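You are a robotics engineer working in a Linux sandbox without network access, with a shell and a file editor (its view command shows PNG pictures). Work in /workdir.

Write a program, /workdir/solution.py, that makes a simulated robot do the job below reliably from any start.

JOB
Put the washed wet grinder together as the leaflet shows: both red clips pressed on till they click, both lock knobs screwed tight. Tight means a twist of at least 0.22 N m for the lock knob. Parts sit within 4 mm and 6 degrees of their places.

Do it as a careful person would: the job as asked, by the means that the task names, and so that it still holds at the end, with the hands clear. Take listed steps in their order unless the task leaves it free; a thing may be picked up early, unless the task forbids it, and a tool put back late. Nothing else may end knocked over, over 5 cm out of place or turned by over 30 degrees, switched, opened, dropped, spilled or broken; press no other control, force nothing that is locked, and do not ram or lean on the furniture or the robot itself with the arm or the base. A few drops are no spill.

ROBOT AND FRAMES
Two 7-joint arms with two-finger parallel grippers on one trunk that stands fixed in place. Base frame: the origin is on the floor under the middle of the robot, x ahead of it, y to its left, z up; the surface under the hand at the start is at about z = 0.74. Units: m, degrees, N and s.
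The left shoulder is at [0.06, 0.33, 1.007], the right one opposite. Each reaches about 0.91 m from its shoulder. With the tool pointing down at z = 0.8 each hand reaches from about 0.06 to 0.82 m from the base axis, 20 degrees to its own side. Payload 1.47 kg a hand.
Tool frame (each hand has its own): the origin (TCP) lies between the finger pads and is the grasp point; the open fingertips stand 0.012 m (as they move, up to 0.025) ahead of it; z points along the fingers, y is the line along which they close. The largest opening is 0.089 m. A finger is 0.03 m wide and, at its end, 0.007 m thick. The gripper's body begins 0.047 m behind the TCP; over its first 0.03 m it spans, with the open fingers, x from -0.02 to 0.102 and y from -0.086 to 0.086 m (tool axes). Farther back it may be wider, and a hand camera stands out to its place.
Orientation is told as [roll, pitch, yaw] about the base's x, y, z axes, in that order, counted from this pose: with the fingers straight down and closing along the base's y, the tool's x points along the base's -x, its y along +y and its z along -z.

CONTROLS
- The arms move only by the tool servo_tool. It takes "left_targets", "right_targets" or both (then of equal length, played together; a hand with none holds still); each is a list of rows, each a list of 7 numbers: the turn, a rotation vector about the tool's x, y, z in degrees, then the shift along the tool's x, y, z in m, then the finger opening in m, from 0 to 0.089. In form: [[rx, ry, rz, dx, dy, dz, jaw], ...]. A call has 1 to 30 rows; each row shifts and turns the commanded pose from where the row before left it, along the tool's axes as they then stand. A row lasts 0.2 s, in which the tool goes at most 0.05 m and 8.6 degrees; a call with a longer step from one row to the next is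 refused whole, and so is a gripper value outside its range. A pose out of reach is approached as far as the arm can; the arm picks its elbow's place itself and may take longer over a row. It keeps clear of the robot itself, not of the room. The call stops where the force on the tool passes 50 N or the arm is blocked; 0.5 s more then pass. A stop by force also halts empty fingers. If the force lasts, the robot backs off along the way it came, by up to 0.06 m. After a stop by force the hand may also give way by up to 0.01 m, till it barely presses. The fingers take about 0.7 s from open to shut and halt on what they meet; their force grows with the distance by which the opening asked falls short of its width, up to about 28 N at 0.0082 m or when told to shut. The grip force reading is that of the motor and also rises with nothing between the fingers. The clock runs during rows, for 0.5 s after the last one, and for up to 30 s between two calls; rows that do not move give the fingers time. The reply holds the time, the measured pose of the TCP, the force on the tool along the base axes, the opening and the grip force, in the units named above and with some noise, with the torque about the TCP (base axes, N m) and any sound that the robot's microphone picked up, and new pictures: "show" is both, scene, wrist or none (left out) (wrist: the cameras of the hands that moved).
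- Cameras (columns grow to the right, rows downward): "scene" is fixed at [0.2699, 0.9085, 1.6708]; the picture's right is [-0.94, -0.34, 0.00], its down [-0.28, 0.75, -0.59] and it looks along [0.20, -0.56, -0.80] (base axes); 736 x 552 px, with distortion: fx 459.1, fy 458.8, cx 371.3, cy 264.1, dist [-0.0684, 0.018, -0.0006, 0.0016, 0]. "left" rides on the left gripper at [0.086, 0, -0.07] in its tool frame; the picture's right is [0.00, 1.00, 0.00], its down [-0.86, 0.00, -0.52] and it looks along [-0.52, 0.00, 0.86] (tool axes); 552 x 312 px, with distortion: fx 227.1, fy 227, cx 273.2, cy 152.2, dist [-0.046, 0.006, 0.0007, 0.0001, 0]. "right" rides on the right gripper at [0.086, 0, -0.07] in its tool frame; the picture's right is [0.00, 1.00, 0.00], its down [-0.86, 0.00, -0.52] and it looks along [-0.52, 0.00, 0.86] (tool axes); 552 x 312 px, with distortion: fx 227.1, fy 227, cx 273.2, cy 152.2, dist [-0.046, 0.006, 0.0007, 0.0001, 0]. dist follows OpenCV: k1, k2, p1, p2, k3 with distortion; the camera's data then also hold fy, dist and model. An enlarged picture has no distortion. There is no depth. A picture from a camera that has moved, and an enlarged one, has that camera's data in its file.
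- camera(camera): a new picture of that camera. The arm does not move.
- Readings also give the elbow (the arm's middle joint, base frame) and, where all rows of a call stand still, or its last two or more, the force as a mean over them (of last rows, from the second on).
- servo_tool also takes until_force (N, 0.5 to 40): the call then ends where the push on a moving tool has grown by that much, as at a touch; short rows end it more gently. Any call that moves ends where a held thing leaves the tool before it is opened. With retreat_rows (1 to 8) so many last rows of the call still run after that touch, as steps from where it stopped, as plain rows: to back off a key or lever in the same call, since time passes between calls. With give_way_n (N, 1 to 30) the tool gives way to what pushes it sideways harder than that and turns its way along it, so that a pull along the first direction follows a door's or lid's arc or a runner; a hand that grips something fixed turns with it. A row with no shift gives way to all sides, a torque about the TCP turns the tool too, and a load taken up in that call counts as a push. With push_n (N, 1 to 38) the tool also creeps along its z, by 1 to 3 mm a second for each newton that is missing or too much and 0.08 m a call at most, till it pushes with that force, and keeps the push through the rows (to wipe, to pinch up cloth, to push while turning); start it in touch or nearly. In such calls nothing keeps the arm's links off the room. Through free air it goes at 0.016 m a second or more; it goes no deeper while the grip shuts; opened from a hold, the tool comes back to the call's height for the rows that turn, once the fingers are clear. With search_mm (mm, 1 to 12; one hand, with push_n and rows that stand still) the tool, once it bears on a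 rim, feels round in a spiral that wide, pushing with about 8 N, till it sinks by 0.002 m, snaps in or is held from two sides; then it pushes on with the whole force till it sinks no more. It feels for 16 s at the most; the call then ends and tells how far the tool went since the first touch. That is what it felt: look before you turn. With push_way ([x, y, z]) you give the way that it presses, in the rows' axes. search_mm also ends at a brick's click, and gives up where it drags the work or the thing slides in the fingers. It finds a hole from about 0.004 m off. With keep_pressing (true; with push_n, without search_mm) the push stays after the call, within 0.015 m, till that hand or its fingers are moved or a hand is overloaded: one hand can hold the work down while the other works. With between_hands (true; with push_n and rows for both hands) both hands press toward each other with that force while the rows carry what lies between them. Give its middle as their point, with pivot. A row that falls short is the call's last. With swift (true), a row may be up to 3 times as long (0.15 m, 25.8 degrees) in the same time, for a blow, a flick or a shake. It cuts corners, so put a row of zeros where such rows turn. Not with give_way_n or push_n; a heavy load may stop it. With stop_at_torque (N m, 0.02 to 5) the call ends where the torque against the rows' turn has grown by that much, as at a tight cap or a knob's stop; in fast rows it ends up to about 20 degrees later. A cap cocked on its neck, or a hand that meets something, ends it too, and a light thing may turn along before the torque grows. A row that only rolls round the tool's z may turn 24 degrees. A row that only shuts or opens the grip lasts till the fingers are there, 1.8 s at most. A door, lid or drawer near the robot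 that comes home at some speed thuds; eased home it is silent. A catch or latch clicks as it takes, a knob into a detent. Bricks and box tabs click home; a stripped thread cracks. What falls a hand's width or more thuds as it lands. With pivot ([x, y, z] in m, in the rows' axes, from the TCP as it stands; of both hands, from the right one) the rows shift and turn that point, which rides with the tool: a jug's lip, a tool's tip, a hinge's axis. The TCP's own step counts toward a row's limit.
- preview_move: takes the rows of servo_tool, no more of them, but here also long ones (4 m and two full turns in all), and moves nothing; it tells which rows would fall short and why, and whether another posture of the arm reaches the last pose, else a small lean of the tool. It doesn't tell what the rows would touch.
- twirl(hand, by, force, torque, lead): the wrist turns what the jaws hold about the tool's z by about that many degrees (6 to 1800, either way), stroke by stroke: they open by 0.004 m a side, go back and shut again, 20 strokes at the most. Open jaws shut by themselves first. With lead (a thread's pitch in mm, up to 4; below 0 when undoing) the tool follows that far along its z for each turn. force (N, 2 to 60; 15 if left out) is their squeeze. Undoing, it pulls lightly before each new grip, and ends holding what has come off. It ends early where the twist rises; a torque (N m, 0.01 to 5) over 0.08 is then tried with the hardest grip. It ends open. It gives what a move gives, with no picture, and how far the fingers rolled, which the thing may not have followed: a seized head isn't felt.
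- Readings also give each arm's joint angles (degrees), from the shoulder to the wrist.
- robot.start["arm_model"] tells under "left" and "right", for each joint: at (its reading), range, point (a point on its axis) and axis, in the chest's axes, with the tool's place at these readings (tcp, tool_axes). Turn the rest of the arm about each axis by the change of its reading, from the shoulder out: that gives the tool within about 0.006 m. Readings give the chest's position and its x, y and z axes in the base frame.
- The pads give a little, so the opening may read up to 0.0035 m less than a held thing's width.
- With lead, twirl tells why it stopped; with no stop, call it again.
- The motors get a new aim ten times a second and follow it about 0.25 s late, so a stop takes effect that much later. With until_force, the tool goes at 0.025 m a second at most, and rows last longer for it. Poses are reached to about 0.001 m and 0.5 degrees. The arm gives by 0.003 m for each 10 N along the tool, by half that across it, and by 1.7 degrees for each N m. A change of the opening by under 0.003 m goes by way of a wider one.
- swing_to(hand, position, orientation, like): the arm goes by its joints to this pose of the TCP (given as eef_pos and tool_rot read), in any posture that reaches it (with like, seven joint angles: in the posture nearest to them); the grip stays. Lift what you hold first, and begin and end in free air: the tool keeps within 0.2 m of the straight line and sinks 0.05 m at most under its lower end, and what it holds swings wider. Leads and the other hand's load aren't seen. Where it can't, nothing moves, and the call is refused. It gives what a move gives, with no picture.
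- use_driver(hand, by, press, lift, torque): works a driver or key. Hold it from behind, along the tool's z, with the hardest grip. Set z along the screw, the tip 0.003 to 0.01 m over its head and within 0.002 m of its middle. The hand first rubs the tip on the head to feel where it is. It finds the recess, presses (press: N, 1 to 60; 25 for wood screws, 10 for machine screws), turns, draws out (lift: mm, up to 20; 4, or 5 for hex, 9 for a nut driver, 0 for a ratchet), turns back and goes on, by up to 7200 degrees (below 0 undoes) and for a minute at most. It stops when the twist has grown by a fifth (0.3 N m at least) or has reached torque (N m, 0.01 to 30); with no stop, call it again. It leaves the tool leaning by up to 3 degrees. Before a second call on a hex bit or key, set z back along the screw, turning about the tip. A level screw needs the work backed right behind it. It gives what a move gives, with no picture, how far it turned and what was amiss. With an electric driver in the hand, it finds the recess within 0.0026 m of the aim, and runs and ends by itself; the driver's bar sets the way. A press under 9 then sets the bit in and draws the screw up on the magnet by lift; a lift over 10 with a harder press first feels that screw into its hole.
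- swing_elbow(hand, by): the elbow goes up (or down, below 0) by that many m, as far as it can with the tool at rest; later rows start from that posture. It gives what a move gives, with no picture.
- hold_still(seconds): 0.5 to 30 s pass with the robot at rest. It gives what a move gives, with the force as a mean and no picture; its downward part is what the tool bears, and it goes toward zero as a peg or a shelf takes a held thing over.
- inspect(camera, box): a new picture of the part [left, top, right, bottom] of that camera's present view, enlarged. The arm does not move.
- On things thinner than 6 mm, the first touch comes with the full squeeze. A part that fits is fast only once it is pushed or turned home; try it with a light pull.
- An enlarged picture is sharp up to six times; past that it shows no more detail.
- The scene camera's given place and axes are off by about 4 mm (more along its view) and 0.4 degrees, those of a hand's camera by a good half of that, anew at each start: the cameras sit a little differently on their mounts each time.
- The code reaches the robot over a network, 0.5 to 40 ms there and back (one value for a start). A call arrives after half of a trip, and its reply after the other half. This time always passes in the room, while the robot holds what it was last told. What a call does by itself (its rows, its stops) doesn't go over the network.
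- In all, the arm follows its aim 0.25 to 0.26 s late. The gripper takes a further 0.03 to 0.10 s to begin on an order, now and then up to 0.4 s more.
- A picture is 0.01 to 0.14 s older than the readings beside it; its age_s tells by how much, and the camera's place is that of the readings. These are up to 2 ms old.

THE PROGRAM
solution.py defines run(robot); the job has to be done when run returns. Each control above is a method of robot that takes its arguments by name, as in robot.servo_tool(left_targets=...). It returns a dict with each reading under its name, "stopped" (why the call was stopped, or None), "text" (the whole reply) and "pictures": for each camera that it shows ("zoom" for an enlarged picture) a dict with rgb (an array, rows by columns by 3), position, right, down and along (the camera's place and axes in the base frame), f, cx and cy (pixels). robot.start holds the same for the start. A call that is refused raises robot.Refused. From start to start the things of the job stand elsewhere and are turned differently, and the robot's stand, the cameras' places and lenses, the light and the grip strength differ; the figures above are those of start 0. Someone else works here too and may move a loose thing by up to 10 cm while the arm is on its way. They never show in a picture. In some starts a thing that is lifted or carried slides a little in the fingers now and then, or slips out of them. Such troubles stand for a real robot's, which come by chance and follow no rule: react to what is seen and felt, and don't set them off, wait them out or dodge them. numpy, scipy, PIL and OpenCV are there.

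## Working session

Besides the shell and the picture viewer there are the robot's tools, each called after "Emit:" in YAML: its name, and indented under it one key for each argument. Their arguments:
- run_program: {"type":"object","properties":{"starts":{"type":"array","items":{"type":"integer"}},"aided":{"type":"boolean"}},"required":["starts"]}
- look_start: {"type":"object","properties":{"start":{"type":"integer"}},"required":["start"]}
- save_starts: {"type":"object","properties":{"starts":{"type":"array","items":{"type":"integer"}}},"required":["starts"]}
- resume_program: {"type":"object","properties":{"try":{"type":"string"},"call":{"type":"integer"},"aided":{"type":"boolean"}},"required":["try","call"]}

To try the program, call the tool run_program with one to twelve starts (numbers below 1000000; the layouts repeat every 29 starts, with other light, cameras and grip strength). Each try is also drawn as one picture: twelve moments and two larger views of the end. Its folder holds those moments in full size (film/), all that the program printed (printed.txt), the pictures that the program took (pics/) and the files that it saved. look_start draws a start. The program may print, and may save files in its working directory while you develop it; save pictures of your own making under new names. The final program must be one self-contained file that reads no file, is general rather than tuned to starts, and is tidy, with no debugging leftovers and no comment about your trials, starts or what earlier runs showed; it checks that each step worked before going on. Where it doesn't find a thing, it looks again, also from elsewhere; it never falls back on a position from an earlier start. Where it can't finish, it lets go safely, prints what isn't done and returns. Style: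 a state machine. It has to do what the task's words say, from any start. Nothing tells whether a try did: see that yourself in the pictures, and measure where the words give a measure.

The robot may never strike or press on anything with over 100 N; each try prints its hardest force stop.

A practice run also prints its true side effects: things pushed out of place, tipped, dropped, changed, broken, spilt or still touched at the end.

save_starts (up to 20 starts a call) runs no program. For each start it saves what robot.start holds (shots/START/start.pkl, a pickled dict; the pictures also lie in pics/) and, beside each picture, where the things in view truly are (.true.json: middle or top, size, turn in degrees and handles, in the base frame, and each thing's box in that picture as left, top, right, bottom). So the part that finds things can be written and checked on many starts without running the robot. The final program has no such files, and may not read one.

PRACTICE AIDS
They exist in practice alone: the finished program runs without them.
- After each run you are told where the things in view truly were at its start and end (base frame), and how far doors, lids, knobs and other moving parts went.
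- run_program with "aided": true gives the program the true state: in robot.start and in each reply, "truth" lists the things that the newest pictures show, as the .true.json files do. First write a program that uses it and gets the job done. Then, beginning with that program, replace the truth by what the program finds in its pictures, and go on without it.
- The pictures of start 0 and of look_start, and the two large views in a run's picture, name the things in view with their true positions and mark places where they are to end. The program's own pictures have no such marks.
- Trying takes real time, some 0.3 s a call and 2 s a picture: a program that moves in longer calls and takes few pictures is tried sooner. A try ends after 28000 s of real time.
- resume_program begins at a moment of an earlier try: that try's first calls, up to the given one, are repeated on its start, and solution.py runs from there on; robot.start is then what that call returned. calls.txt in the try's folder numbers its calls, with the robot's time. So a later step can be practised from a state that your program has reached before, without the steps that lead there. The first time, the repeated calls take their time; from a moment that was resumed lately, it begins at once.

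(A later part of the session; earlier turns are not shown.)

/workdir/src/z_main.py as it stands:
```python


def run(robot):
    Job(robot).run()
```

```bash
cd /workdir; ls; wc -l src/*; ls runs | tail -30; cat dev/build.py; cat dev/hook.py
```

```text
dev
pics
runs
shots
solution.py
src
src_old1
start0
  193 src/a_geom.py
  243 src/b_parts.py
  318 src/c_vision.py
  281 src/d_arm.py
  362 src/e_bench.py
   29 src/f_steps.py
  213 src/g_eyes.py
  354 src/h_job.py
    4 src/z_main.py
 1997 total
013_start9
014_start2
014_start7
015_start2
016_start10
016_start2
016_start4
016_start7
017_start4
018_start4
019_start4
020_start2
021_start0
021_start14
021_start8
021_start9
022_start0
022_start14
023_start1
023_start10
023_start11
023_start12
023_start2
023_start3
023_start4
023_start5
023_start6
023_start7
023_start8
023_start9
"""build.py [--aided] [--resume RUN IDX] [--stop EXPR] [--extra FILE]"""
import sys,glob,pickle,base64,zlib,os
a=sys.argv[1:]
src=''.join(open(f).read() for f in sorted(glob.glob('/workdir/src/[a-y]_*.py')))
if '--final' in a:
    open('/workdir/solution.py','w').write(src+open('/workdir/src/z_main.py').read());sys.exit()
lay={}
if '--aided' in a:
    if not os.path.exists('/workdir/dev/layouts.pkl'):
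        exec(open('/workdir/dev/off.py').read())
        pickle.dump({n:[(t.kind.name,t.frame.round(4).tolist()) for t in load(n)[1]] for n in range(15)},open('/workdir/dev/layouts.pkl','wb'))
    lay=pickle.load(open('/workdir/dev/layouts.pkl','rb'))
res=''
if '--resume' in a:
    run,idx=a[a.index('--resume')+1:][:2]
    ST,V=pickle.load(open(glob.glob(f'/workdir/runs/{run}*/z.pkl')[0],'rb'));S=ST['list'][int(idx)]
    res=base64.b64encode(zlib.compress(pickle.dumps((ST['start'],S)))).decode();print('resume at call',S['n'],S['state'])
stop='lambda job,name:'+a[a.index('--stop')+1] if '--stop' in a else 'None'
extra=open(a[a.index('--extra')+1]).read() if '--extra' in a else ''
open('/workdir/solution.py','w').write(src+open('/workdir/dev/hook.py').read()+f'\nLAYOUTS={lay!r}\nRESUME={res!r}\nSTOP={stop}\n'+extra)


# ======================================================= DEV HOOK
import pickle, time, base64, zlib, traceback
KINDS={k.name:k for k in (BASE,LEAFLET,COUPLER,DRUM,BUSH,CRADLE,STONE,CLIP,WIPER,LID,ARM,KNOB,PEDESTAL)}
LOG=open('log.txt','w');N=[0];VIEWS=[];TRUTH=[];STATES={}
def log(*a): print(*a,file=LOG,flush=True)
def f3(v,k=1000): return '['+' '.join(f'{x*k:.1f}' for x in v)+']'
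def fp(F): return f3(F[:3,3]-[0,0,TABLE])+' h%.1f l%.1f'%(heading(F),lean(F))
def fd(F): return f3(F[:3,3])+f3(np.degrees(rotation_vector(F)),1)
def truth_frame(t):
    off={'grinder base':(0.045,0),'green wiper':(0.005,0.012),'lock arm':(0.0875,0),'leaflet':(0,0.0965)}.get(t['name'],(0,0))
    return shift(*t['centre'][:2],t['foot_top_z'][0])@turn('z',t['yaw'])@shift(-off[0],-off[1])
_call=Rig.call
def call(self,control,**a):
    N[0]+=1
    r=_call(self,control,**a)
    if r.get('truth'): TRUTH[:]=r['truth']+[t for t in TRUTH if not any(u['name']==t['name'] and np.linalg.norm(np.subtract(u['centre'],t['centre']))<(0.02 if KINDS.get(t['name'],BASE).count>1 else 9) for u in r['truth'])]
    side=a.get('hand') or ('left' if 'left_targets' in a else 'right' if 'right_targets' in a else None)
    if side:
        h=self.left if side=='left' else self.right
        opt={k:v for k,v in a.items() if not k.endswith('targets') and k!='hand'}
        n=len(a.get(side+'_targets',[]))
        snd=[l for l in r['text'].split('\n') if not l.startswith(('left_','right_','clock','chest')) and 'joints allow a turn' not in l]
        log(f"  {N[0]} t{r.get('clock',0):.0f} {control[:5]} {side[0]} n{n} {opt or ''} p{f3(h.tool[:3,3]-[0,0,TABLE])} F{f3(h.force,1)} T{f3(h.reading('wrist_torque'),100)} w{h.width*1000:.1f} g{h.reading('gripper_force'):.0f} Q{f3(h.reading('joint angles'),1)} {' | '.join(snd)[:400]}")
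    return r
Rig.call=call
_as_view=Hand.as_view
def as_view(self,pic):
    v=_as_view(self,pic)
    if N[0]:
        VIEWS.append(dict(n=N[0],side=self.side,pic={**{k:pic[k] for k in pic if k!='rgb'},'rgb':cv2.imencode('.png',pic['rgb'])[1]},mount=self.mount.copy(),width=self.width,truth=list(TRUTH)))
    return v
Hand.as_view=as_view
def snapshot(job,state):
    b=job.bench;mv=job.move;ix=lambda t:b.things.index(t) if t in b.things else None
    return dict(n=N[0],state=state.__name__,things=[(t.kind.name,dict(frame=t.frame,score=t.score,in_hand=t.in_hand),ix(t.support)) for t in b.things],places=b.places,
        hands=[dict(mount=h.mount.copy(),command=h.command,bias=h.bias,jaw=h.jaw,calibrated=h.calibrated,load=ix(h.load)) for h in job.rig.hands],
        seats=[(STEPS.index(s),[i for i,x in enumerate(s.seats) if x is seat][0]) for s,seat in job.open_seats],step=STEPS.index(job.step) if job.step else None,
        job={k:v for k,v in job.__dict__.items() if k not in('rig','bench','eyes','planner','open_seats','move','step','views')},sounds=list(job.rig.sounds),failed=[(h.side,f) for h,f in job.planner.failed],
        move=mv and dict(cost=mv.cost,hand=mv.hand.side,thing=ix(mv.thing),kind=mv.thing.kind.name,frame=mv.thing.frame,handle=mv.handle.__dict__,grip=mv.grip,opening=mv.opening,target=mv.target,origin=mv.origin),
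        reply={k:v for k,v in job.rig.reply.items() if k not in('pictures','truth','arm_model')})
def restore(job,S):
    b=job.bench;b.things=[]
    for name,d,_ in S['things']:
        t=Thing(KINDS[name],None);t.__dict__.update(d);b.things.append(t)
    for t,(_,_,i) in zip(b.things,S['things']): t.support=None if i is None else b.things[i]
    b.places=S['places'];H={'left':job.rig.left,'right':job.rig.right}
    for h,d in zip(job.rig.hands,S['hands']):
        h.mount[:]=d['mount'];h.bias=d['bias'];h.command=d['command'];h.jaw=d['jaw'];h.calibrated=d['calibrated'];h.load=None if d['load'] is None else b.things[d['load']]
    job.open_seats=[(STEPS[i],STEPS[i].seats[k]) for i,k in S['seats']];job.step=None if S['step'] is None else STEPS[S['step']];job.__dict__.update(S['job'])
    job.rig.sounds=S['sounds'];job.planner.failed=[(H[s],f) for s,f in S['failed']]
    m=S['move']
    if m:
        hd=Handle.__new__(Handle);hd.__dict__.update(m['handle'])
        job.move=Move(m['cost'],H[m['hand']],Thing(KINDS[m['kind']],m['frame']) if m['thing'] is None else b.things[m['thing']],hd,m['grip'],m['opening'],m['target']);job.move.origin=m['origin']
    job.rig.reply={**job.rig.reply,**S['reply']};N[0]=S['n']
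    return getattr(job,S['state'])
def wrap_log(cls,name,after):
    if not hasattr(cls,name): return
    f=getattr(cls,name)
    def g(self,*a,**k):
        t0=time.process_time();r=f(self,*a,**k)
        try: log(f' {name} {time.process_time()-t0:.1f}s',after(self,r,*a))
        except Exception as e: log(' logfail',name,e)
        return r
    setattr(cls,name,g)
def vs_truth(thing):
    T=[t for t in TRUTH if t['name']==thing.kind.name]
    if not T: return ''
    t=min(T,key=lambda t:np.linalg.norm(t['centre']-thing.middle))
    return f"true {fp(truth_frame(t))} tilt{t['tilt']}"
RATE=[];LASTIN={}
_quality=Match.quality
def quality(self):
    q=_quality(self);RATE.append(q);return q
Match.quality=quality
def R2(n=12):
    r=np.round(RATE[-n:],2);RATE.clear();return r
def things_log(b):
    return ''.join(f"\n    {t.kind.name} {t.score:.2f} {fp(t.frame)} {vs_truth(t)}" for t in b.things if t.kind is not PEDESTAL and not t.support)+f" missing {[k.name for k in b.missing()]}"
wrap_log(Eyes,'calibrate',lambda e,r,h:f"{h.calibrated} {R2()} mount {fd(h.mount)} base {fp(e.bench.one(BASE).frame)} {vs_truth(e.bench.one(BASE))}")
wrap_log(Eyes,'refit',lambda e,r:things_log(e.bench))
wrap_log(Eyes,'scan',lambda e,r,h:(R2(),[k.name for k in e.bench.missing()])[1])
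wrap_log(Eyes,'sight_closely',lambda e,r,h,k,f,s:(R2(),r and f"{k.name} {r.score:.2f} q{r.quality:.2f} m{r.misfit:.1f} s{r.share:.2f} {fp(r.frame)} {vs_truth(Thing(k,r.frame))}")[1])
def _grip(e,r,h,t):
    LASTIN[0]=t.in_hand;return f"{fp(t.frame)} {vs_truth(t)}"
wrap_log(Eyes,'measure_grip',_grip)
def _slide(e,r,h):
    t=h.load;old=h.tool@LASTIN.get(0,t.in_hand);new=h.tool@t.in_hand;LASTIN[0]=t.in_hand
    return f"{R2(7)} slide {fd(inverse(old)@new)} at {fp(new)} {vs_truth(Thing(t.kind,new))}"
wrap_log(Eyes,'measure_slide',_slide)
wrap_log(Eyes,'measure_support',lambda e,r,h,s,v:f"{R2(4)} {fp(r)} {vs_truth(s)}")
wrap_log(Eyes,'measure_fitted',lambda e,r,h,t:f"{R2(1)} {r is not None and fp(r)} {vs_truth(t)}")
def aided_survey(job):
    b=job.bench
    b.things+=[Thing(KINDS[n],np.array(F)) for n,F in LAYOUTS[min(LAYOUTS,key=lambda k:layout_gap(job,k))]]
    return job.calibrate
def layout_gap(job,k):
    return sum(min([np.linalg.norm(np.array(F)[:2,3]-truth_frame(t)[:2,3]) for n,F in LAYOUTS[k] if n==t['name']]+[1]) for t in job.rig.robot.start['truth'] if t['name'] in KINDS)
def run(robot):
    if RESUME:
        start,S=pickle.loads(zlib.decompress(base64.b64decode(RESUME)))
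        class Proxy:
            def __getattr__(s,k): return start if k=='start' else getattr(robot,k)
        job=Job(Proxy());state=restore(job,S)
    else:
        start={**robot.start,'pictures':{s:{**robot.start['pictures'][s],'rgb':np.zeros(robot.start['pictures'][s]['rgb'].shape,np.uint8)} for s in('left','right','scene')}}
        job=Job(robot);state=job.survey
    STATES['start']=start;t00=time.time()
    def logged(state):
        def inner():
            try: return state()
            except Setback as e: log('!! SETBACK',e);raise
            except Exception: log('!! ERROR',traceback.format_exc());raise
        inner.__name__=state.__name__;return inner
    try:
        while state:
            name=state.__name__;STATES.setdefault('list',[]).append(snapshot(job,state))
            if STOP and STOP(job,name): break
            t0=time.process_time();log(f'== {name} #{len(STATES["list"])-1} n{N[0]} real {time.time()-t00:.0f} cpu {t0:.0f}')
            state=aided_survey(job) if name=='survey' and LAYOUTS else job.attempt(logged(state))
            mv=job.move
            if name=='choose' and mv: log(f" PLAN {time.process_time()-t0:.0f}s {mv.thing.kind.name} {mv.hand.side} cost {mv.cost:.1f} pitch {180-lean(mv.grip):.0f} {'RELAY' if job.seat is None else ''} from {fp(mv.thing.frame)} to {fp(mv.target)}")
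            if name in('insert','ease') and mv and mv.hand.load: log(f" shortfall {job.shortfall*1000:.1f}")
            if name=='release': log(f" left at {fp(mv.thing.frame)} off {fd(inverse(mv.target)@mv.thing.frame)}")
            if name=='search': log(things_log(job.bench))
    except Exception:
        log(traceback.format_exc());print(traceback.format_exc()[-600:])
    print('open seats',len(job.open_seats),'calls',N[0],'real',round(time.time()-t00),'cpu',round(time.process_time()))
    pickle.dump((STATES,VIEWS),open('z.pkl','wb'))
```

```bash
cd /workdir; cat src/a_geom.py src/b_parts.py
```

```text
import contextlib
import functools
import itertools
import math

import cv2
import numpy as np
from scipy.spatial.transform import Rotation

MM = 0.001
UP = np.array([0.0, 0.0, 1.0])
TOOL_DOWN = np.diag([-1.0, 1.0, -1.0])


# ---------------------------------------------------------------- poses (4 x 4 matrices)

def pose(position=(0, 0, 0), axes=None):
    out = np.eye(4)
    out[:3, 3] = position
    if axes is not None:
        out[:3, :3] = axes
    return out


def shift(x=0.0, y=0.0, z=0.0):
    return pose((x, y, z))


def turn(axis, degrees):
    c, s = math.cos(math.radians(degrees)), math.sin(math.radians(degrees))
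    i, j = {"x": (1, 2), "y": (2, 0), "z": (0, 1)}[axis]
    out = np.eye(4)
    out[i, i], out[i, j], out[j, i], out[j, j] = c, -s, s, c
    return out


def inverse(frame):
    return pose(-frame[:3, :3].T @ frame[:3, 3], frame[:3, :3].T)


def apply(frame, points):
    return np.asarray(points, float) @ frame[:3, :3].T + frame[:3, 3]


def rotation(vector):
    return cv2.Rodrigues(np.asarray(vector, float))[0]


def rotation_vector(axes):
    return Rotation.from_matrix(axes[:3, :3]).as_rotvec()


def angle_between(a, b):
    return math.degrees(math.acos(np.clip((np.trace(a[:3, :3].T @ b[:3, :3]) - 1) / 2, -1, 1)))


def distance(a, b):
    return float(np.linalg.norm(a[:3, 3] - b[:3, 3]))


def heading(frame):
    return math.degrees(math.atan2(frame[1, 0], frame[0, 0]))


def lean(frame):
    return math.degrees(math.acos(np.clip(frame[2, 2], -1, 1)))


def wrap(degrees, period=360.0):
    return (degrees + period / 2) % period - period / 2


def unit(vectors):
    return vectors / np.maximum(np.linalg.norm(vectors, axis=-1, keepdims=True), 1e-12)


def raised(frame, height):
    return shift(z=height) @ frame


def between(a, b, share):
    swing = rotation(share * rotation_vector(inverse(a) @ b))
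    return pose(a[:3, 3] + share * (b[:3, 3] - a[:3, 3]), a[:3, :3] @ swing)


def cross(a, b):
    return a[..., [1, 2, 0]] * b[..., [2, 0, 1]] - a[..., [2, 0, 1]] * b[..., [1, 2, 0]]


def tool_pose(position, yaw=0.0, pitch=0.0, roll=0.0):
    return shift(*position) @ turn("z", yaw) @ turn("y", pitch) @ turn("x", roll) @ pose(axes=TOOL_DOWN)


# ---------------------------------------------------------------- shapes (built in mm, kept in m)

def circle(radius, x=0.0, y=0.0, count=48):
    angles = np.arange(count) * 2 * np.pi / count
    return np.c_[x + radius * np.cos(angles), y + radius * np.sin(angles)]


def rectangle(x0, x1, y0, y1, corner=0.0):
    (x0, x1), (y0, y1) = sorted((x0, x1)), sorted((y0, y1))
    corners = [(x1 - corner, y1 - corner), (x0 + corner, y1 - corner),
               (x0 + corner, y0 + corner), (x1 - corner, y0 + corner)]
    if not corner:
        return np.array(corners, float)
    arcs = np.radians(np.arange(4)[:, None] * 90 + np.linspace(0, 90, 6))
    return np.concatenate([np.c_[x + corner * np.cos(a), y + corner * np.sin(a)] for (x, y), a in zip(corners, arcs)])


class Shape:
    """Convex solids, and samples of their edges: point, tangent, and the normals of the two faces."""

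    def __init__(self, spacing):
        self.spacing = spacing * MM
        self.solids = []
        self.corners = []
        self.point, self.tangent, self.first, self.second = (np.zeros((0, 3)) for _ in range(4))
        self.sharp = np.zeros(0, bool)
        self.contrast = np.zeros(0)

    def add_edges(self, starts, ends, first, second):
        lengths = np.linalg.norm(ends - starts, axis=1)
        counts = np.maximum(1, np.round(lengths / self.spacing)).astype(int)
        edge = np.repeat(np.arange(len(starts)), counts)
        share = np.concatenate([(np.arange(n) + 0.5) / n for n in counts])[:, None]
        self.point = np.r_[self.point, starts[edge] + share * (ends - starts)[edge]]
        self.tangent = np.r_[self.tangent, unit(ends - starts)[edge]]
        self.first, self.second = np.r_[self.first, first[edge]], np.r_[self.second, second[edge]]
        self.sharp = np.r_[self.sharp, ((first * second).sum(1) < 0.8)[edge]]
        self.contrast = np.r_[self.contrast, np.zeros(len(edge))]

    def loft(self, layers, frame=np.eye(4), edges=True):
        """A convex solid through (outline, height) layers, from the bottom up."""
        rings = [apply(frame, np.c_[outline, np.full(len(outline), z)] * MM) for outline, z in layers]
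        cap = np.tile(frame[:3, 2], (len(rings[0]), 1))
        bands = [unit(np.cross(np.roll(a, -1, 0) - a, b - a)) for a, b in zip(rings, rings[1:])]
        normals = np.concatenate(bands + [-cap[:1], cap[:1]])
        anchors = np.concatenate(rings[:-1] + [rings[0][:1], rings[-1][:1]])
        self.solids.append((normals, (normals * anchors).sum(1)))
        self.corners.append(np.concatenate(rings))
        if edges:
            for ring, below, above in zip(rings, [-cap] + bands, bands + [cap]):
                self.add_edges(ring, np.roll(ring, -1, 0), below, above)
            for a, b, band in zip(rings, rings[1:], bands):
                self.add_edges(a, b, np.roll(band, 1, 0), band)
        return self

    def prism(self, outline, z0, z1, **options):
        return self.loft([(outline, z0), (outline, z1)], **options)

    def box(self, x0, x1, y0, y1, z0, z1, **options):
        return self.prism(rectangle(x0, x1, y0, y1), z0, z1, **options)

    def mark(self, outline, z, contrast=0, facing=1.0):
        """A line on a flat face (a hole's rim, or paint); contrast is 1 where it is brighter outside."""
        ring = np.c_[outline, np.full(len(outline), z)] * MM
        normal = np.tile(UP * facing, (len(ring), 1))
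        known = len(self.sharp)
        self.add_edges(ring, np.roll(ring, -1, 0), normal, normal)
        self.sharp[known:] = True
        self.contrast[known:] = contrast * facing
        return self

    def hides(self, points, eye, gap=0.4 * MM):
        """Which points lie in or behind a solid as seen from the eye (all in the shape's frame)."""
        rays = eye - points
        lengths = np.linalg.norm(rays, axis=1)
        rays = rays / lengths[:, None]
        hidden = np.zeros(len(points), bool)
        for normals, offsets in self.solids:
            room = offsets - 0.05 * MM - points @ normals.T
            slope = rays @ normals.T
            slope[np.abs(slope) < 1e-9] = 1e-9
            crossing = room / slope
            enter = np.where(slope < 0, crossing, gap).max(1)
            leave = np.where(slope > 0, crossing, np.inf).min(1)
            hidden |= (np.maximum(enter, gap) < leave) & (enter < lengths)
        return hidden

    def holds(self, points, margin=0.0):
        """For each point, in how many solids (grown by the margin) it lies."""
        return sum(((points @ normals.T - offsets).max(1) < margin).astype(int) for normals, offsets in self.solids)

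    def seen_edges(self, eye):
        """The samples that are a visible outline or crease from the eye."""
        rays = eye - self.point
        first, second = (self.first * rays).sum(1) > 0, (self.second * rays).sum(1) > 0
        index = np.flatnonzero((first != second) | (first & self.sharp))
        index = index[~self.hides(self.point[index], eye)]
        if len(self.solids) > 1:
            index = index[self.holds(self.point[index], 0.05 * MM) < 2]
        return index


# ---------------------------------------------------------------- the parts (mm, origin under the middle)

TABLE = 0.74
STUD_X, STUD_Y, STUD_TOP, TOWER_TOP = 172.0, 33.0, 248.0, 222.0
DRUM_FOOT = 53.0, 15.0
STONE_AXIS = shift(z=28 * MM) @ turn("y", 90)
WIPER_BLADE = shift(-1 * MM, 6 * MM) @ turn("z", -34)


def at(x, y, z):
    return shift(x * MM, y * MM, z * MM)


def disc(radius, x=0.0, y=0.0):
    """A coarse outline round a circle, for clearance tests."""
    return circle(radius / math.cos(math.pi / 16), x, y, 16)


def square(half, x=0.0, y=0.0):
    return rectangle(x - half, x + half, y - half, y + half)


def rounded_block(x0, x1, half_width, z0, z1, radius):
    layers = [(rectangle(x0, x1, -half_width, half_width, radius + 0.5), z0)]
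    for angle in np.radians([0, 30, 60, 90]):
        inset = radius * (1 - math.cos(angle))
        outline = rectangle(x0 + inset, x1 - inset, inset - half_width, half_width - inset, radius + 0.5 - inset)
        layers.append((outline, z1 - radius * (1 - math.sin(angle))))
    return layers


def base_shapes():
    look = Shape(7).loft(rounded_block(-117, 209, 109, 66, 84, 4.8))
    look.loft(rounded_block(135.5, 207.5, 59.8, 84, TOWER_TOP, 7.5))
    look.mark(circle(102.2, count=96), 84.6, -1).mark(circle(104.95, count=96), 84.6, 1)
    look.spacing = 1.5 * MM
    look.loft([(square(7.05), 84), (square(7.05), 95.7), (square(5.5), 98)])
    bulk = Shape(8).box(-119, 213, -112, 112, 0, 84).box(135, 208, -60, 60, 84, TOWER_TOP).box(-7, 7, -7, 7, 84, 98)
    for y in (-STUD_Y, STUD_Y):
        stud, tip = circle(4, STUD_X, y, 16), circle(3, STUD_X, y, 16)
        look.loft([(stud, TOWER_TOP), (stud, STUD_TOP - 1.5), (tip, STUD_TOP)])
        bulk.prism(square(4, STUD_X, y), TOWER_TOP, STUD_TOP)
    return look, bulk


def leaflet_shapes():
    look = Shape(10).box(-210, 210, 0, 0.5, 0, 297, frame=shift(z=5 * MM) @ turn("x", -29.5))
    return look, Shape(10).loft([(rectangle(-216, 216, -8, 200), 0), (rectangle(-216, 216, 130, 165), 272)])


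def coupler_shapes():
    look = Shape(2).loft([(circle(28), 0), (circle(28), 11.7), (circle(25), 16)]).mark(square(7.4), 16, 1)
    return look, Shape(6).prism(disc(28), 0, 16)


def drum_shapes():
    look, bulk = Shape(7), Shape(10)
    look.mark(circle(99, count=96), 110, 1).mark(circle(102, count=96), 110, -1)
    look.spacing = 2 * MM
    look.loft([(circle(6, count=16), 27), (circle(6, count=16), 63), (circle(2.9, count=16), 69)])
    for angle in range(0, 360, 15):
        bulk.box(99.3, 102, -13.5, 13.5, DRUM_FOOT[1], 110, frame=turn("z", angle))
    bulk.loft([(disc(DRUM_FOOT[0]), 0), (disc(100), DRUM_FOOT[1]), (disc(100), 27)])
    return look, bulk.prism(square(6), 27, 69)


def tipped(frame, angle):
    """The pose of the drum when it is rolled toward its +x, first over the edge of its foot, then of its wall."""
    radius, height = DRUM_FOOT
    knee = math.degrees(math.atan2(height, 102 - radius))
    for edge, share in ((at(radius, 0, 0), min(angle, knee)), (at(102, 0, height), max(0, angle - knee))):
        frame = frame @ edge @ turn("y", share) @ inverse(edge)
    return frame


def bush_shapes():
    return Shape(1.5).prism(circle(11), 0, 12).mark(circle(6.55), 12, 1), Shape(6).prism(disc(11), 0, 12)


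def cradle_shapes():
    look, bulk = Shape(3), Shape(8)
    for side in (-1, 1):
        look.box(-85, 85, side * 27, side * 32.4, 0, 7.4).box(side * 73.5, side * 85, -27, 27, 0, 7.4)
        look.box(-7.9, 7.9, side * 12.8, side * 68, 0, 7.4)
        peg = square(3.45, 0, side * 60)
        look.loft([(peg, 7.4), (peg, 31.8), (square(2.3, 0, side * 60), 34.3)])
        look.box(side * 82, side * 85, -4.5, 4.5, 7.4, 61.3).box(side * 73.5, side * 82, -4.5, 4.5, 7.4, 16)
        look.box(side * 9, side * 24.5, -4.6, 4.6, 5.5, 16)
        for x0, x1, z0, z1 in ((73.5, 85, 7.4, 61.3), (7, 24.5, 5.5, 39.8)):
            for y in (-1, 1):
                cheek, mouth = (rectangle(side * x0, side * x1, y * inner, y * 10.45) for inner in (4.6, 7))
                look.loft([(cheek, z0), (cheek, z1 - 4.4), (mouth, z1)])
        bulk.box(side * 73.5, side * 85, -10.5, 10.5, 0, 61.5).prism(square(4, 0, side * 60), 0, 34.5)
    look.prism(circle(13.5, count=24), 5.5, 39.8).prism(circle(10, count=24), 39.8, 101.5)
    look.spacing = 1.5 * MM
    tang = rectangle(-9, 9, -4, 4)
    look.loft([(tang, 101.5), (tang, 115), (rectangle(-7.2, 7.2, -2.1, 2.1), 118)])
    bulk.box(-85, 85, -32.5, 32.5, 0, 7.5).box(-8, 8, -68, 68, 0, 7.5).box(-24.5, 24.5, -13.5, 13.5, 0, 40)
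    return look, bulk.prism(disc(10), 40, 118)


def stone_shapes():
    look = Shape(2).loft([(circle(26.4), -23), (circle(28), -21.4), (circle(28), 21.4), (circle(26.4), 23)], STONE_AXIS)
    for z0, z1 in ((-32, -23), (23, 32)):
        look.prism(circle(4, count=12), z0, z1, frame=STONE_AXIS)
    return look, Shape(8).prism(disc(28), -23, 23, frame=STONE_AXIS).prism(square(4), -32, 32, frame=STONE_AXIS)


def clip_shapes():
    return Shape(1.2).box(-8.35, 8.35, -13.4, 13.4, 0, 17.5), Shape(6).box(-8.5, 8.5, -13.5, 13.5, 0, 18)


def wiper_shapes():
    return [Shape(spacing).box(-8.8, 8.8, -7.9, 7.9, 0, 44).box(-1.7, 1.7, 0, 29.3, 0, 34, frame=WIPER_BLADE)
            for spacing in (1.5, 6)]


def lid_shapes():
    look = Shape(7).mark(circle(104, count=96), 9.8).prism(circle(19.5), 9.8, 24).mark(circle(12), 24, 1)
    return look, Shape(10).prism(disc(104), 0, 10).prism(disc(20), 10, 24)


def arm_shapes():
    look = Shape(4).prism(rectangle(-21.6, 160, -19.9, 19.9, 8), 0, 13).prism(rectangle(148.2, 197.8, -53.6, 53.6, 10), 0, 13)
    look.spacing = 1.5 * MM
    look.mark(rectangle(-9.85, 9.85, -4.9, 4.9), 13, 1)
    for y in (-STUD_Y, STUD_Y):
        look.mark(circle(4.7, STUD_X, y, 20), 13, 1)
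    return look, Shape(8).box(-22, 150, -20, 20, 0, 13).box(148, 198, -54, 54, 0, 13)


def knob_shapes():
    look = Shape(2).loft([(circle(15.7), 7), (circle(15.7), 21), (circle(15), 22)]).prism(circle(10), 0, 7)
    return look, Shape(6).prism(disc(16.5), 0, 22)


def pedestal_shapes():
    shape = Shape(20).prism(disc(70), 0, 330)
    return shape, shape


class Kind:
    """A sort of part: `look` is its shape for the cameras, `bulk` for clearance; it repeats every `period` degrees.

    `tint` is its colour against the worktop: log ratios of brightness, red to green and blue to green."""

    def __init__(self, name, shapes, count, period, tint):
        self.name, self.count, self.period, self.tint = name, count, period, np.array(tint)
        self.look, self.bulk = shapes
        corners = np.concatenate(self.bulk.corners)
        self.low, self.high = corners.min(0), corners.max(0)
        self.middle = (self.low + self.high) / 2
        self.radius = float(np.linalg.norm((corners - self.middle)[:, :2], axis=1).max())
        self.box = np.array(list(itertools.product(*zip(self.low, self.high))))


BASE = Kind("grinder base", base_shapes(), 1, 360, (0.5, 0.0, 0.0))
LEAFLET = Kind("leaflet", leaflet_shapes(), 1, 360, (0.2, 0.0, 0.0))
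COUPLER = Kind("black coupler", coupler_shapes(), 1, 90, (-0.65, 0.0, 0.04))
DRUM = Kind("grinder drum", drum_shapes(), 1, 0, (-0.65, 0.0, 0.0))
BUSH = Kind("white bush", bush_shapes(), 1, 0, (0.25, 0.0, 0.0))
CRADLE = Kind("roller cradle", cradle_shapes(), 1, 180, (-0.45, -0.38, 0.45))
STONE = Kind("roller stone", stone_shapes(), 2, 180, (-0.4, 0.0, 0.02))
CLIP = Kind("red clip", clip_shapes(), 2, 180, (-0.4, 0.92, 0.0))
WIPER = Kind("green wiper", wiper_shapes(), 2, 360, (-0.55, -0.45, -0.27))
LID = Kind("drum lid", lid_shapes(), 1, 0, (-0.2, 0.0, 0.0))
ARM = Kind("lock arm", arm_shapes(), 1, 360, (0.45, 0.0, -0.03))
KNOB = Kind("lock knob", knob_shapes(), 2, 0, (-0.78, 0.0, 0.02))
PEDESTAL = Kind("arm pedestal", pedestal_shapes(), 2, 0, (0.5, 0.0, 0.0))
LARGE = (LEAFLET, BASE, DRUM, LID, ARM)
SMALL = (CRADLE, WIPER, CLIP, COUPLER, KNOB, STONE, BUSH)


SEEN, CLEAR, SURE = 0.3, 0.37, 0.5


class Thing:
    """A thing in the room: `score` tells how surely it was seen, `support` what it is fitted on."""

    def __init__(self, kind, frame, score=1.0):
        self.kind, self.frame, self.score = kind, frame, score
        self.sighting = self.support = self.in_hand = None

    @property
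    def middle(self):
        return apply(self.frame, self.kind.middle)

    @property
    def top(self):
        return float(apply(self.frame, self.kind.box)[:, 2].max())

    def gap(self, points, cap):
        """The least distance from any of the points to this thing, if under `cap`."""
        local = apply(inverse(self.frame), points)
        local = local[((local > self.kind.low - cap) & (local < self.kind.high + cap)).all(1)]
        if not len(local):
            return cap
        return min(cap, *(float((local @ normals.T - offsets).max(1).min()) for normals, offsets in self.kind.bulk.solids))


# ---------------------------------------------------------------- the hand (tool frame)

def tip_reach(opening):
    """How far the fingertips stand ahead of the TCP; the linkage swings them forward as it shuts."""
    return math.sqrt(0.055 ** 2 - (0.0355 - (0.089 - opening) / 2) ** 2) - 0.030


def finger_shape(opening, grow=0.0):
    half, tip = opening / 2 / MM, tip_reach(opening) / MM
    knuckle_y = half + np.interp(opening, [0.02, 0.06, 0.089], [52, 47, 41.5])
    knuckle_z = tip - np.interp(opening, [0, 0.02, 0.06, 0.089], [61, 68, 77, 80])
    shape = Shape(5)
    for side in (-1, 1):
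        shape.box(-15 - grow, 15 + grow, side * (half - grow), side * (half + 7 + grow), tip - 38, tip + grow)
        shape.box(-8 - grow, 8 + grow, side * (half + 7), side * (half + 14 + grow), tip - 40, tip - 9 + grow)
        shape.loft([(rectangle(-13, 13, side * (half + 3), side * knuckle_y), knuckle_z - 6),
                    (rectangle(-13, 13, side * (half + 3), side * knuckle_y), knuckle_z + 4),
                    (rectangle(-14, 14, side * (half + 3), side * (half + 19)), tip - 39)])
    return shape


def palm_points():
    shape = Shape(7)
    for z0, z1 in ((-75, -47), (-103, -75), (-131, -103), (-160, -131)):
        shape.loft([(rectangle(np.interp(z, [-160, -47], [-38, -20]), np.interp(z, [-160, -47], [38, 29]), -52, 52), z)
                    for z in (z0, z1)])
    shape.box(-57, -32, -13, 13, -120, -82)
    camera = shift(92 * MM, 0, -83 * MM) @ turn("y", -31)
    shape.box(-13, 13, -13, 13, -13, 13, frame=camera).box(-72, -13, -5, 5, -5, 5, frame=camera)
    return shape.point


PALM = palm_points()


@functools.lru_cache(maxsize=None)
def hand_points(millimetres):
    """Points on the fingertips, and on the rest of the hand, at that opening."""
    points = finger_shape(millimetres * MM).point
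    low = points[:, 2] > tip_reach(millimetres * MM) - 0.0385
    return points[low], np.r_[points[~low], PALM]
```

```bash
cd /workdir; cat src/c_vision.py
```

```text
# ---------------------------------------------------------------- pictures

NEAREST = 0.16
UPRIGHT = (np.eye(4),)


class View:
    """A picture with its camera; the mount's correction is shared by all views of that camera."""

    def __init__(self, picture, mount):
        self.rgb = picture["rgb"]
        self.height, self.width = self.rgb.shape[:2]
        self.focal = float(picture["f"]), float(picture.get("fy", picture["f"]))
        self.centre = float(picture["cx"]), float(picture["cy"])
        self.lens = [float(value) for value in picture.get("dist", [0.0] * 5)]
        axes = np.c_[picture["right"], picture["down"], picture["along"]]
        self.stated = pose(picture["position"], Rotation.from_matrix(axes).as_matrix())
        self.mount = mount
        self.screens = []
        self.smoothed, self.fields = {}, {}

    @property
    def frame(self):
        return self.stated @ self.mount

    @property
    def eye(self):
        return self.frame[:3, 3]

    def pixel_size(self, point):
        return max(apply(inverse(self.frame), point)[2], 0.02) / self.focal[0]

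    def pixels(self, x, y, z):
        z = np.maximum(z, 1e-3)
        x, y = x / z, y / z
        if any(self.lens):
            k1, k2, p1, p2, k3 = self.lens
            r2 = np.minimum(x * x + y * y, 4.0)
            gain = 1 + r2 * (k1 + r2 * (k2 + r2 * k3)) + 2 * (p1 * y + p2 * x)
            x, y = x * gain + p2 * r2, y * gain + p1 * r2
        return x * self.focal[0] + self.centre[0], y * self.focal[1] + self.centre[1]

    def project(self, points):
        return np.stack(self.pixels(*np.moveaxis(apply(inverse(self.frame), points), -1, 0)), -1).clip(-9e3, 9e3)

    def ahead(self, points):
        return points[(points - self.eye) @ self.frame[:3, 2] > 0.01]

    def inside(self, pixels, border=2.0):
        return ((pixels >= border) & (pixels <= [self.width - 1 - border, self.height - 1 - border])).all(-1)

    def screened(self, points, screens=()):
        """Which points are hidden by the fingers or by other things."""
        hidden = np.zeros(len(points), bool)
        for shape, frame in itertools.chain(self.screens, screens):
            back = inverse(frame)
            hidden |= shape.hides(apply(back, points), apply(back, self.eye))
        return hidden

    def silhouette(self, placed):
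        """The pixels that (shape, frame) pairs cover."""
        mask = np.zeros((self.height, self.width), np.uint8)
        for shape, frame in placed:
            for corners in shape.corners:
                points = self.ahead(apply(frame, corners))
                if len(points) > 2:
                    hull = cv2.convexHull(np.round(8 * self.project(points)).astype(np.int32))
                    cv2.fillConvexPoly(mask, hull, 1, shift=3)
        return mask

    def image(self, blur):
        if blur not in self.smoothed:
            self.smoothed[blur] = cv2.GaussianBlur(self.rgb.astype(np.float32), (0, 0), blur)
        return self.smoothed[blur]

    def edge_field(self, scale):
        """The edges' directions (as doubled angles), spread over about `scale` pixels."""
        scale = 2 ** max(0, round(math.log2(scale)))
        if scale not in self.fields:
            image = np.log(self.image(0.5 * scale) + 20)
            across, down = (cv2.Sobel(image, cv2.CV_32F, *order) * scale / 8 for order in ((1, 0), (0, 1)))
            field = np.dstack([(across ** 2 - down ** 2).mean(2), (2 * across * down).mean(2)])
            field /= np.linalg.norm(field, axis=2, keepdims=True) + 0.035 ** 2
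            self.fields[scale] = cv2.GaussianBlur(field, (0, 0), 0.6 * scale)
        return self.fields[scale]

    def edge_offsets(self, pixels, normals, contrast, reach):
        """Offset along each normal to the likeliest edge within about `reach` pixels, and its strength."""
        scale = 2 ** max(0, round(math.log2(reach / 3)))
        step = 0.5 * scale
        offsets = np.arange(-math.ceil(2.5 * reach / step) - 2, math.ceil(2.5 * reach / step) + 3) * step
        along = np.c_[-normals[:, 1], normals[:, 0]] * scale
        line = pixels[:, None] + offsets[None, :, None] * normals[:, None]
        profile = sum(lookup(self.image(0.7 * scale), line + k * along[:, None]) for k in (-1.5, 0, 1.5)) / 3
        change = profile[:, 2:] - profile[:, :-2]
        slope = np.linalg.norm(change, axis=2) * (change.sum(2) * contrast[:, None] >= 0)
        level = cv2.blur(profile.mean(2), (7, 1))[:, 2:-2]
        left, middle, right = slope[:, :-2], slope[:, 1:-1], slope[:, 2:]
        strength = middle / (1.0 + 0.02 * level)
        merit = ((middle >= left) & (middle > right)) * strength / (strength + 3) * np.exp(
            -0.5 * (offsets[2:-2] / reach) ** 2)
        best = np.arange(len(pixels)), merit.argmax(1)
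        bend = np.minimum(left[best] - 2 * middle[best] + right[best], -1e-6)
        fine = np.clip(0.5 * (left[best] - right[best]) / bend, -0.5, 0.5)
        return offsets[2:-2][best[1]] + fine * step, strength[best] * (merit[best] > 0)


def lookup(image, pixels, border=cv2.BORDER_REPLICATE):
    return cv2.remap(image, pixels.astype(np.float32), None, cv2.INTER_LINEAR, borderMode=border)


class Match:
    """The visible edges of a placed shape in one view."""

    def __init__(self, view, shape, frame, screens=(), whole=False):
        self.view, self.shape = view, shape
        self.index = index = shape.seen_edges(apply(inverse(frame), view.eye))
        if not whole:
            points = apply(frame, shape.point[index])
            keep = view.inside(view.project(points), 4)
            self.index = index[keep][~view.screened(points[keep], screens)]
        self.share = len(self.index) / max(len(index), 1)
        self.move(frame)

    def move(self, frame):
        self.points = apply(frame, self.shape.point[self.index])
        self.pixels = self.view.project(self.points)
        ahead = self.points + 0.2 * MM * self.shape.tangent[self.index] @ frame[:3, :3].T
        along = unit(self.view.project(ahead) - self.pixels)
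        self.normals = np.c_[-along[:, 1], along[:, 0]]
        self.grain = self.view.pixel_size(self.points.mean(0) if len(self.index) else frame[:3, 3])

    def equations(self, reach):
        """For each sample: the offset to the picture's edge, its weight, and how it follows a shift of the point."""
        reach = max(1.2, reach / self.grain)
        offset, strength = self.view.edge_offsets(self.pixels, self.normals, self.shape.contrast[self.index], reach)
        weight = np.clip((strength - 0.6) / 2.0, 0, 1) / (1 + (offset / (0.7 * reach)) ** 2) ** 2
        gradient = np.stack([((self.view.project(self.points + step) - self.pixels) * self.normals).sum(1)
                             for step in np.eye(3) * 1e-5], 1) / 1e-5
        return offset, weight / (0.7 ** 2 + (0.35 * MM / self.grain) ** 2), gradient

    def likeness(self, field, columns, rows):
        """How well the picture's edges run like the shape's, for each row of places of the samples."""
        x, y = self.normals.T
        seen = cv2.remap(field, columns.astype(np.float32, copy=False), rows.astype(np.float32, copy=False),
                         cv2.INTER_LINEAR)
        return seen.reshape(len(seen), -1) @ np.float32([x * x - y * y, 2 * x * y]).T.ravel() / len(x)

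    def quality(self):
        if len(self.index) < 8:
            return 0.0
        return float(self.likeness(self.view.edge_field(0.5 * MM / self.grain), *self.pixels.T[:, None])[0])


def agreement(kind, frame, views, screens):
    """How well the views bear out that a part stands at this pose, from 0 to 1."""
    matches = [Match(view, kind.look, frame, screens) for view in views]
    return float(np.median([match.quality() for match in matches if len(match.index) >= 8] or [0.0]))


def spread(x, y, z, about_x, about_y, about_z):
    """How unsure a pose is: mm along and degrees about three axes."""
    return np.r_[np.array([x, y, z]) * MM, np.radians([about_x, about_y, about_z])] + 1e-7


def fit(shape, start, views, unsure, reach, screens=(), about=None, mount_unsure=None):
    """Move a shape from `start` till its edges lie on the pictures'; `unsure` is told in the frame `about`.

    With `mount_unsure`, the camera's mount is corrected along the way."""
    about = pose(start[:3, 3]) if about is None else about
    prior = 1 / np.r_[unsure, spread(0, 0, 0, 0, 0, 0) if mount_unsure is None else mount_unsure] ** 2
    mount, mount_start = views[0].mount, views[0].mount.copy()
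    state, frame = np.zeros(12), start
    for count, width in enumerate(np.r_[np.geomspace(reach, 0.35 * MM, 8), 0.35 * MM]):
        if count % 3 == 0:
            matches = [match for view in views if len((match := Match(view, shape, frame, screens)).index) > 3]
        normal, pull = np.diag(prior), -prior * state
        for match in matches:
            match.move(frame)
            offset, weight, gradient = match.equations(width)
            rows = np.hstack([sign * np.c_[gradient @ at[:3, :3], cross(match.points - at[:3, 3], gradient) @ at[:3, :3]]
                              for sign, at in ((1, about @ shift(*state[:3])), (-1, match.view.frame))])
            normal, pull = normal + rows.T @ (rows * weight[:, None]), pull + rows.T @ (weight * offset)
        state += np.linalg.solve(normal, pull)
        frame = about @ pose(state[:3], rotation(state[3:6])) @ inverse(about) @ start
        if mount_unsure is not None:
            mount[:] = mount_start @ pose(state[6:9], rotation(state[9:]))
    return frame


def grid(half, step):
    """Level offsets within a square."""
    line = np.arange(-math.ceil(half / step), math.ceil(half / step) + 1) * step
    return np.stack(np.meshgrid(line, line, [0.0], indexing="ij"), -1)[:, :, 0]


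def sweep_edges(view, shape, frames, offsets, step, covered):
    """For each frame, the offset at which the shape's edges agree best with the picture: (score, frame), best first."""
    field = view.edge_field(step / view.pixel_size(frames[0][:3, 3])) * (1 - covered)[..., None]
    shifts = np.ascontiguousarray((offsets @ view.frame[:3, :3]).T[..., None], np.float32)
    found = []
    for frame in frames:
        match = Match(view, shape, frame, whole=True)
        match.index = match.index[np.linspace(0, len(match.index) - 1, 40).astype(int)]
        match.move(frame)
        local = np.ascontiguousarray(apply(inverse(view.frame), match.points).T[:, None], np.float32)
        scores = match.likeness(field, *view.pixels(*(local + shifts)))
        found.append((float(scores.max()), shift(*offsets[scores.argmax()]) @ frame))
    return sorted(found, key=lambda item: -item[0])


def tints(colours):
    logs = np.log(np.asarray(colours, np.float32) + 8)
    return np.stack([logs.mean(-1), logs[..., 0] - logs[..., 1], logs[..., 2] - logs[..., 1]], -1)


def tint_misfit(view, kind, frame, covered):
    """How far the colour within the part's outline is from its own, in units of the usual scatter."""
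    outline = view.silhouette([(kind.bulk if kind in (DRUM, LID) else kind.look, frame)])
    width = max(1, round(2 * MM / view.pixel_size(frame[:3, 3])))
    inner, near, far = (change(outline, np.ones((2 * steps * width + 1,) * 2, np.uint8))
                        for change, steps in ((cv2.erode, 1), (cv2.dilate, 2), (cv2.dilate, 9)))
    inner, around = inner > covered, (far > near) > covered
    if inner.sum() < 3 or around.sum() < 3:
        return 9.0
    seen = tints(np.percentile(view.rgb[inner], 75 if kind is BUSH else 50, 0)) - tints(np.median(view.rgb[around], 0))
    colourful = np.linalg.norm(kind.tint[1:])
    return float(np.linalg.norm((seen - kind.tint) / [0.25, *[0.06 + 0.25 * colourful] * 2]))


def blobs(view, kind, centre, half, covered, count):
    """Places near the centre, at its height, that stand out from their surroundings in the part's colour."""
    places = centre + grid(half, 2.5 * MM)
    pixels = view.project(places)
    free = lookup(1 - covered, pixels, cv2.BORDER_CONSTANT).astype(np.float32)
    free *= places[..., 0] > NEAREST
    colours = lookup(view.image(0.7), pixels)
    colours = tints(cv2.dilate(colours, np.ones((3, 3))) if kind.tint[0] > 0 else colours) * free[..., None]
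    size = min(kind.radius, 0.05) / (2.5 * MM)
    weight = cv2.GaussianBlur(free, (0, 0), 0.4 * size)
    colours = cv2.GaussianBlur(colours, (0, 0), 0.4 * size) / (weight[..., None] + 1e-3) * np.float32([1, 3, 3])
    way, merits = unit(kind.tint * [1, 3, 3]), []
    for step in np.round(circle(1.5 * size * (1.5 if kind is CRADLE else 1), count=8)).astype(int):
        contrast = colours - np.roll(colours, step, (0, 1))
        along = contrast @ way
        merit = along - 0.6 * np.linalg.norm(contrast - along[..., None] * way, axis=2)
        merits.append(np.where(np.roll(weight, step, (0, 1)) > 0.3, merit, 0.3 * (kind.tint * [1, 3, 3]) @ way))
    merit = np.sort(merits, 0)[1:4].mean(0) * (free > 0.5)
    peaks = (merit == cv2.dilate(merit, np.ones((2 * int(size) + 1,) * 2))) & (merit > 0.12 * (kind.tint * [1, 3, 3]) @ way)
    return places[peaks][np.argsort(-merit[peaks])[:count]]


class Sighting:
    """A guess at a part's pose, fitted to a view and marked by how well the view bears it out."""

    def __init__(self, view, kind, frame, reach, screens):
        self.view, self.kind = view, kind
        pivot = pose(apply(frame, kind.middle))
        self.frame = fit(kind.look, frame, [view], spread(8, 8, 0, 0, 0, 10), reach, screens, pivot)
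        self.line = apply(inverse(view.frame) @ self.frame, kind.middle)
        match = Match(view, kind.look, self.frame, screens)
        self.share, self.quality = match.share, match.quality()
        self.misfit = tint_misfit(view, kind, self.frame, view.silhouette(screens + view.screens))
        self.score = self.quality - 0.1 * max(0.0, self.misfit - 1.5) - 0.5 * max(0.0, 0.8 - self.share)


def turned(kind, place, angles, rest=UPRIGHT[0]):
    """Poses of a part with its middle over the place, which is on the surface that it rests on."""
    middle = apply(rest, kind.middle) * [1, 1, 0]
    return [shift(*place) @ turn("z", angle) @ shift(*-middle) @ rest for angle in angles]


def distinct(found, count):
    """The best of the (score, frame) pairs that are turned well apart."""
    kept = []
    for score, frame in found:
        if score > max(0.12, 0.6 * found[0][0]) and all(angle_between(frame, other) > 25 for other in kept):
            kept.append(frame)
    return kept[:count]


def sight_near(view, kind, place, half, screens, rests=UPRIGHT):
    """The likeliest poses of a part that rests within `half` of the place."""
    covered = view.silhouette(screens + view.screens)
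    step = max(2 * MM, kind.radius / 20, half / 8)
    angles = np.arange(0, kind.period or 1, 1.3 * math.degrees(step / kind.radius))
    frames = [frame for rest in rests
              for frame in turned(kind, place, angles if rest[2, 2] ** 2 > 0.9 else np.arange(0, 360, 12), rest)]
    found = sweep_edges(view, kind.look, frames, grid(half, step).reshape(-1, 3), step, covered)
    return best_first([Sighting(view, kind, frame, step, screens) for frame in distinct(found, 2 + len(rests))])


def sightings(view, kind, centre, half, screens, rests=UPRIGHT):
    """The likeliest poses of parts of a kind that rest within `half` of the centre, at the centre's height."""
    covered = view.silhouette(screens + view.screens)
    if kind in SMALL:
        height = UP * min(kind.middle[2], 0.02)
        return best_first([sighting for place in blobs(view, kind, centre + height, half, covered, kind.count + 4)
                           for sighting in sight_near(view, kind, place - height, max(0.008, 0.4 * kind.radius),
                                                      screens, rests)[:1]])
    step = 10 * MM
    offsets = grid(half, step).reshape(-1, 3)
    offsets = offsets[view.inside(view.project(centre + offsets), -20) & (centre[0] + offsets[:, 0] > NEAREST)]
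    if not len(offsets):
        return []
    angles = np.arange(-130, -50, 4) if kind is LEAFLET else np.arange(0, kind.period or 1, 15 if kind is BASE else 8)
    found = []
    for frame in distinct(sweep_edges(view, kind.look, turned(kind, centre, angles), offsets, step, covered), 2):
        frames = [frame @ turn("z", angle) for angle in (np.arange(-12, 13, 2) if kind.period else [0])]
        frame = sweep_edges(view, kind.look, frames, grid(0.02, 4 * MM).reshape(-1, 3), 4 * MM, covered)[0][1]
        found.append(Sighting(view, kind, frame, 4 * MM, screens))
    return best_first(found)


def best_first(found):
    return sorted(found, key=lambda sighting: -sighting.score)
```

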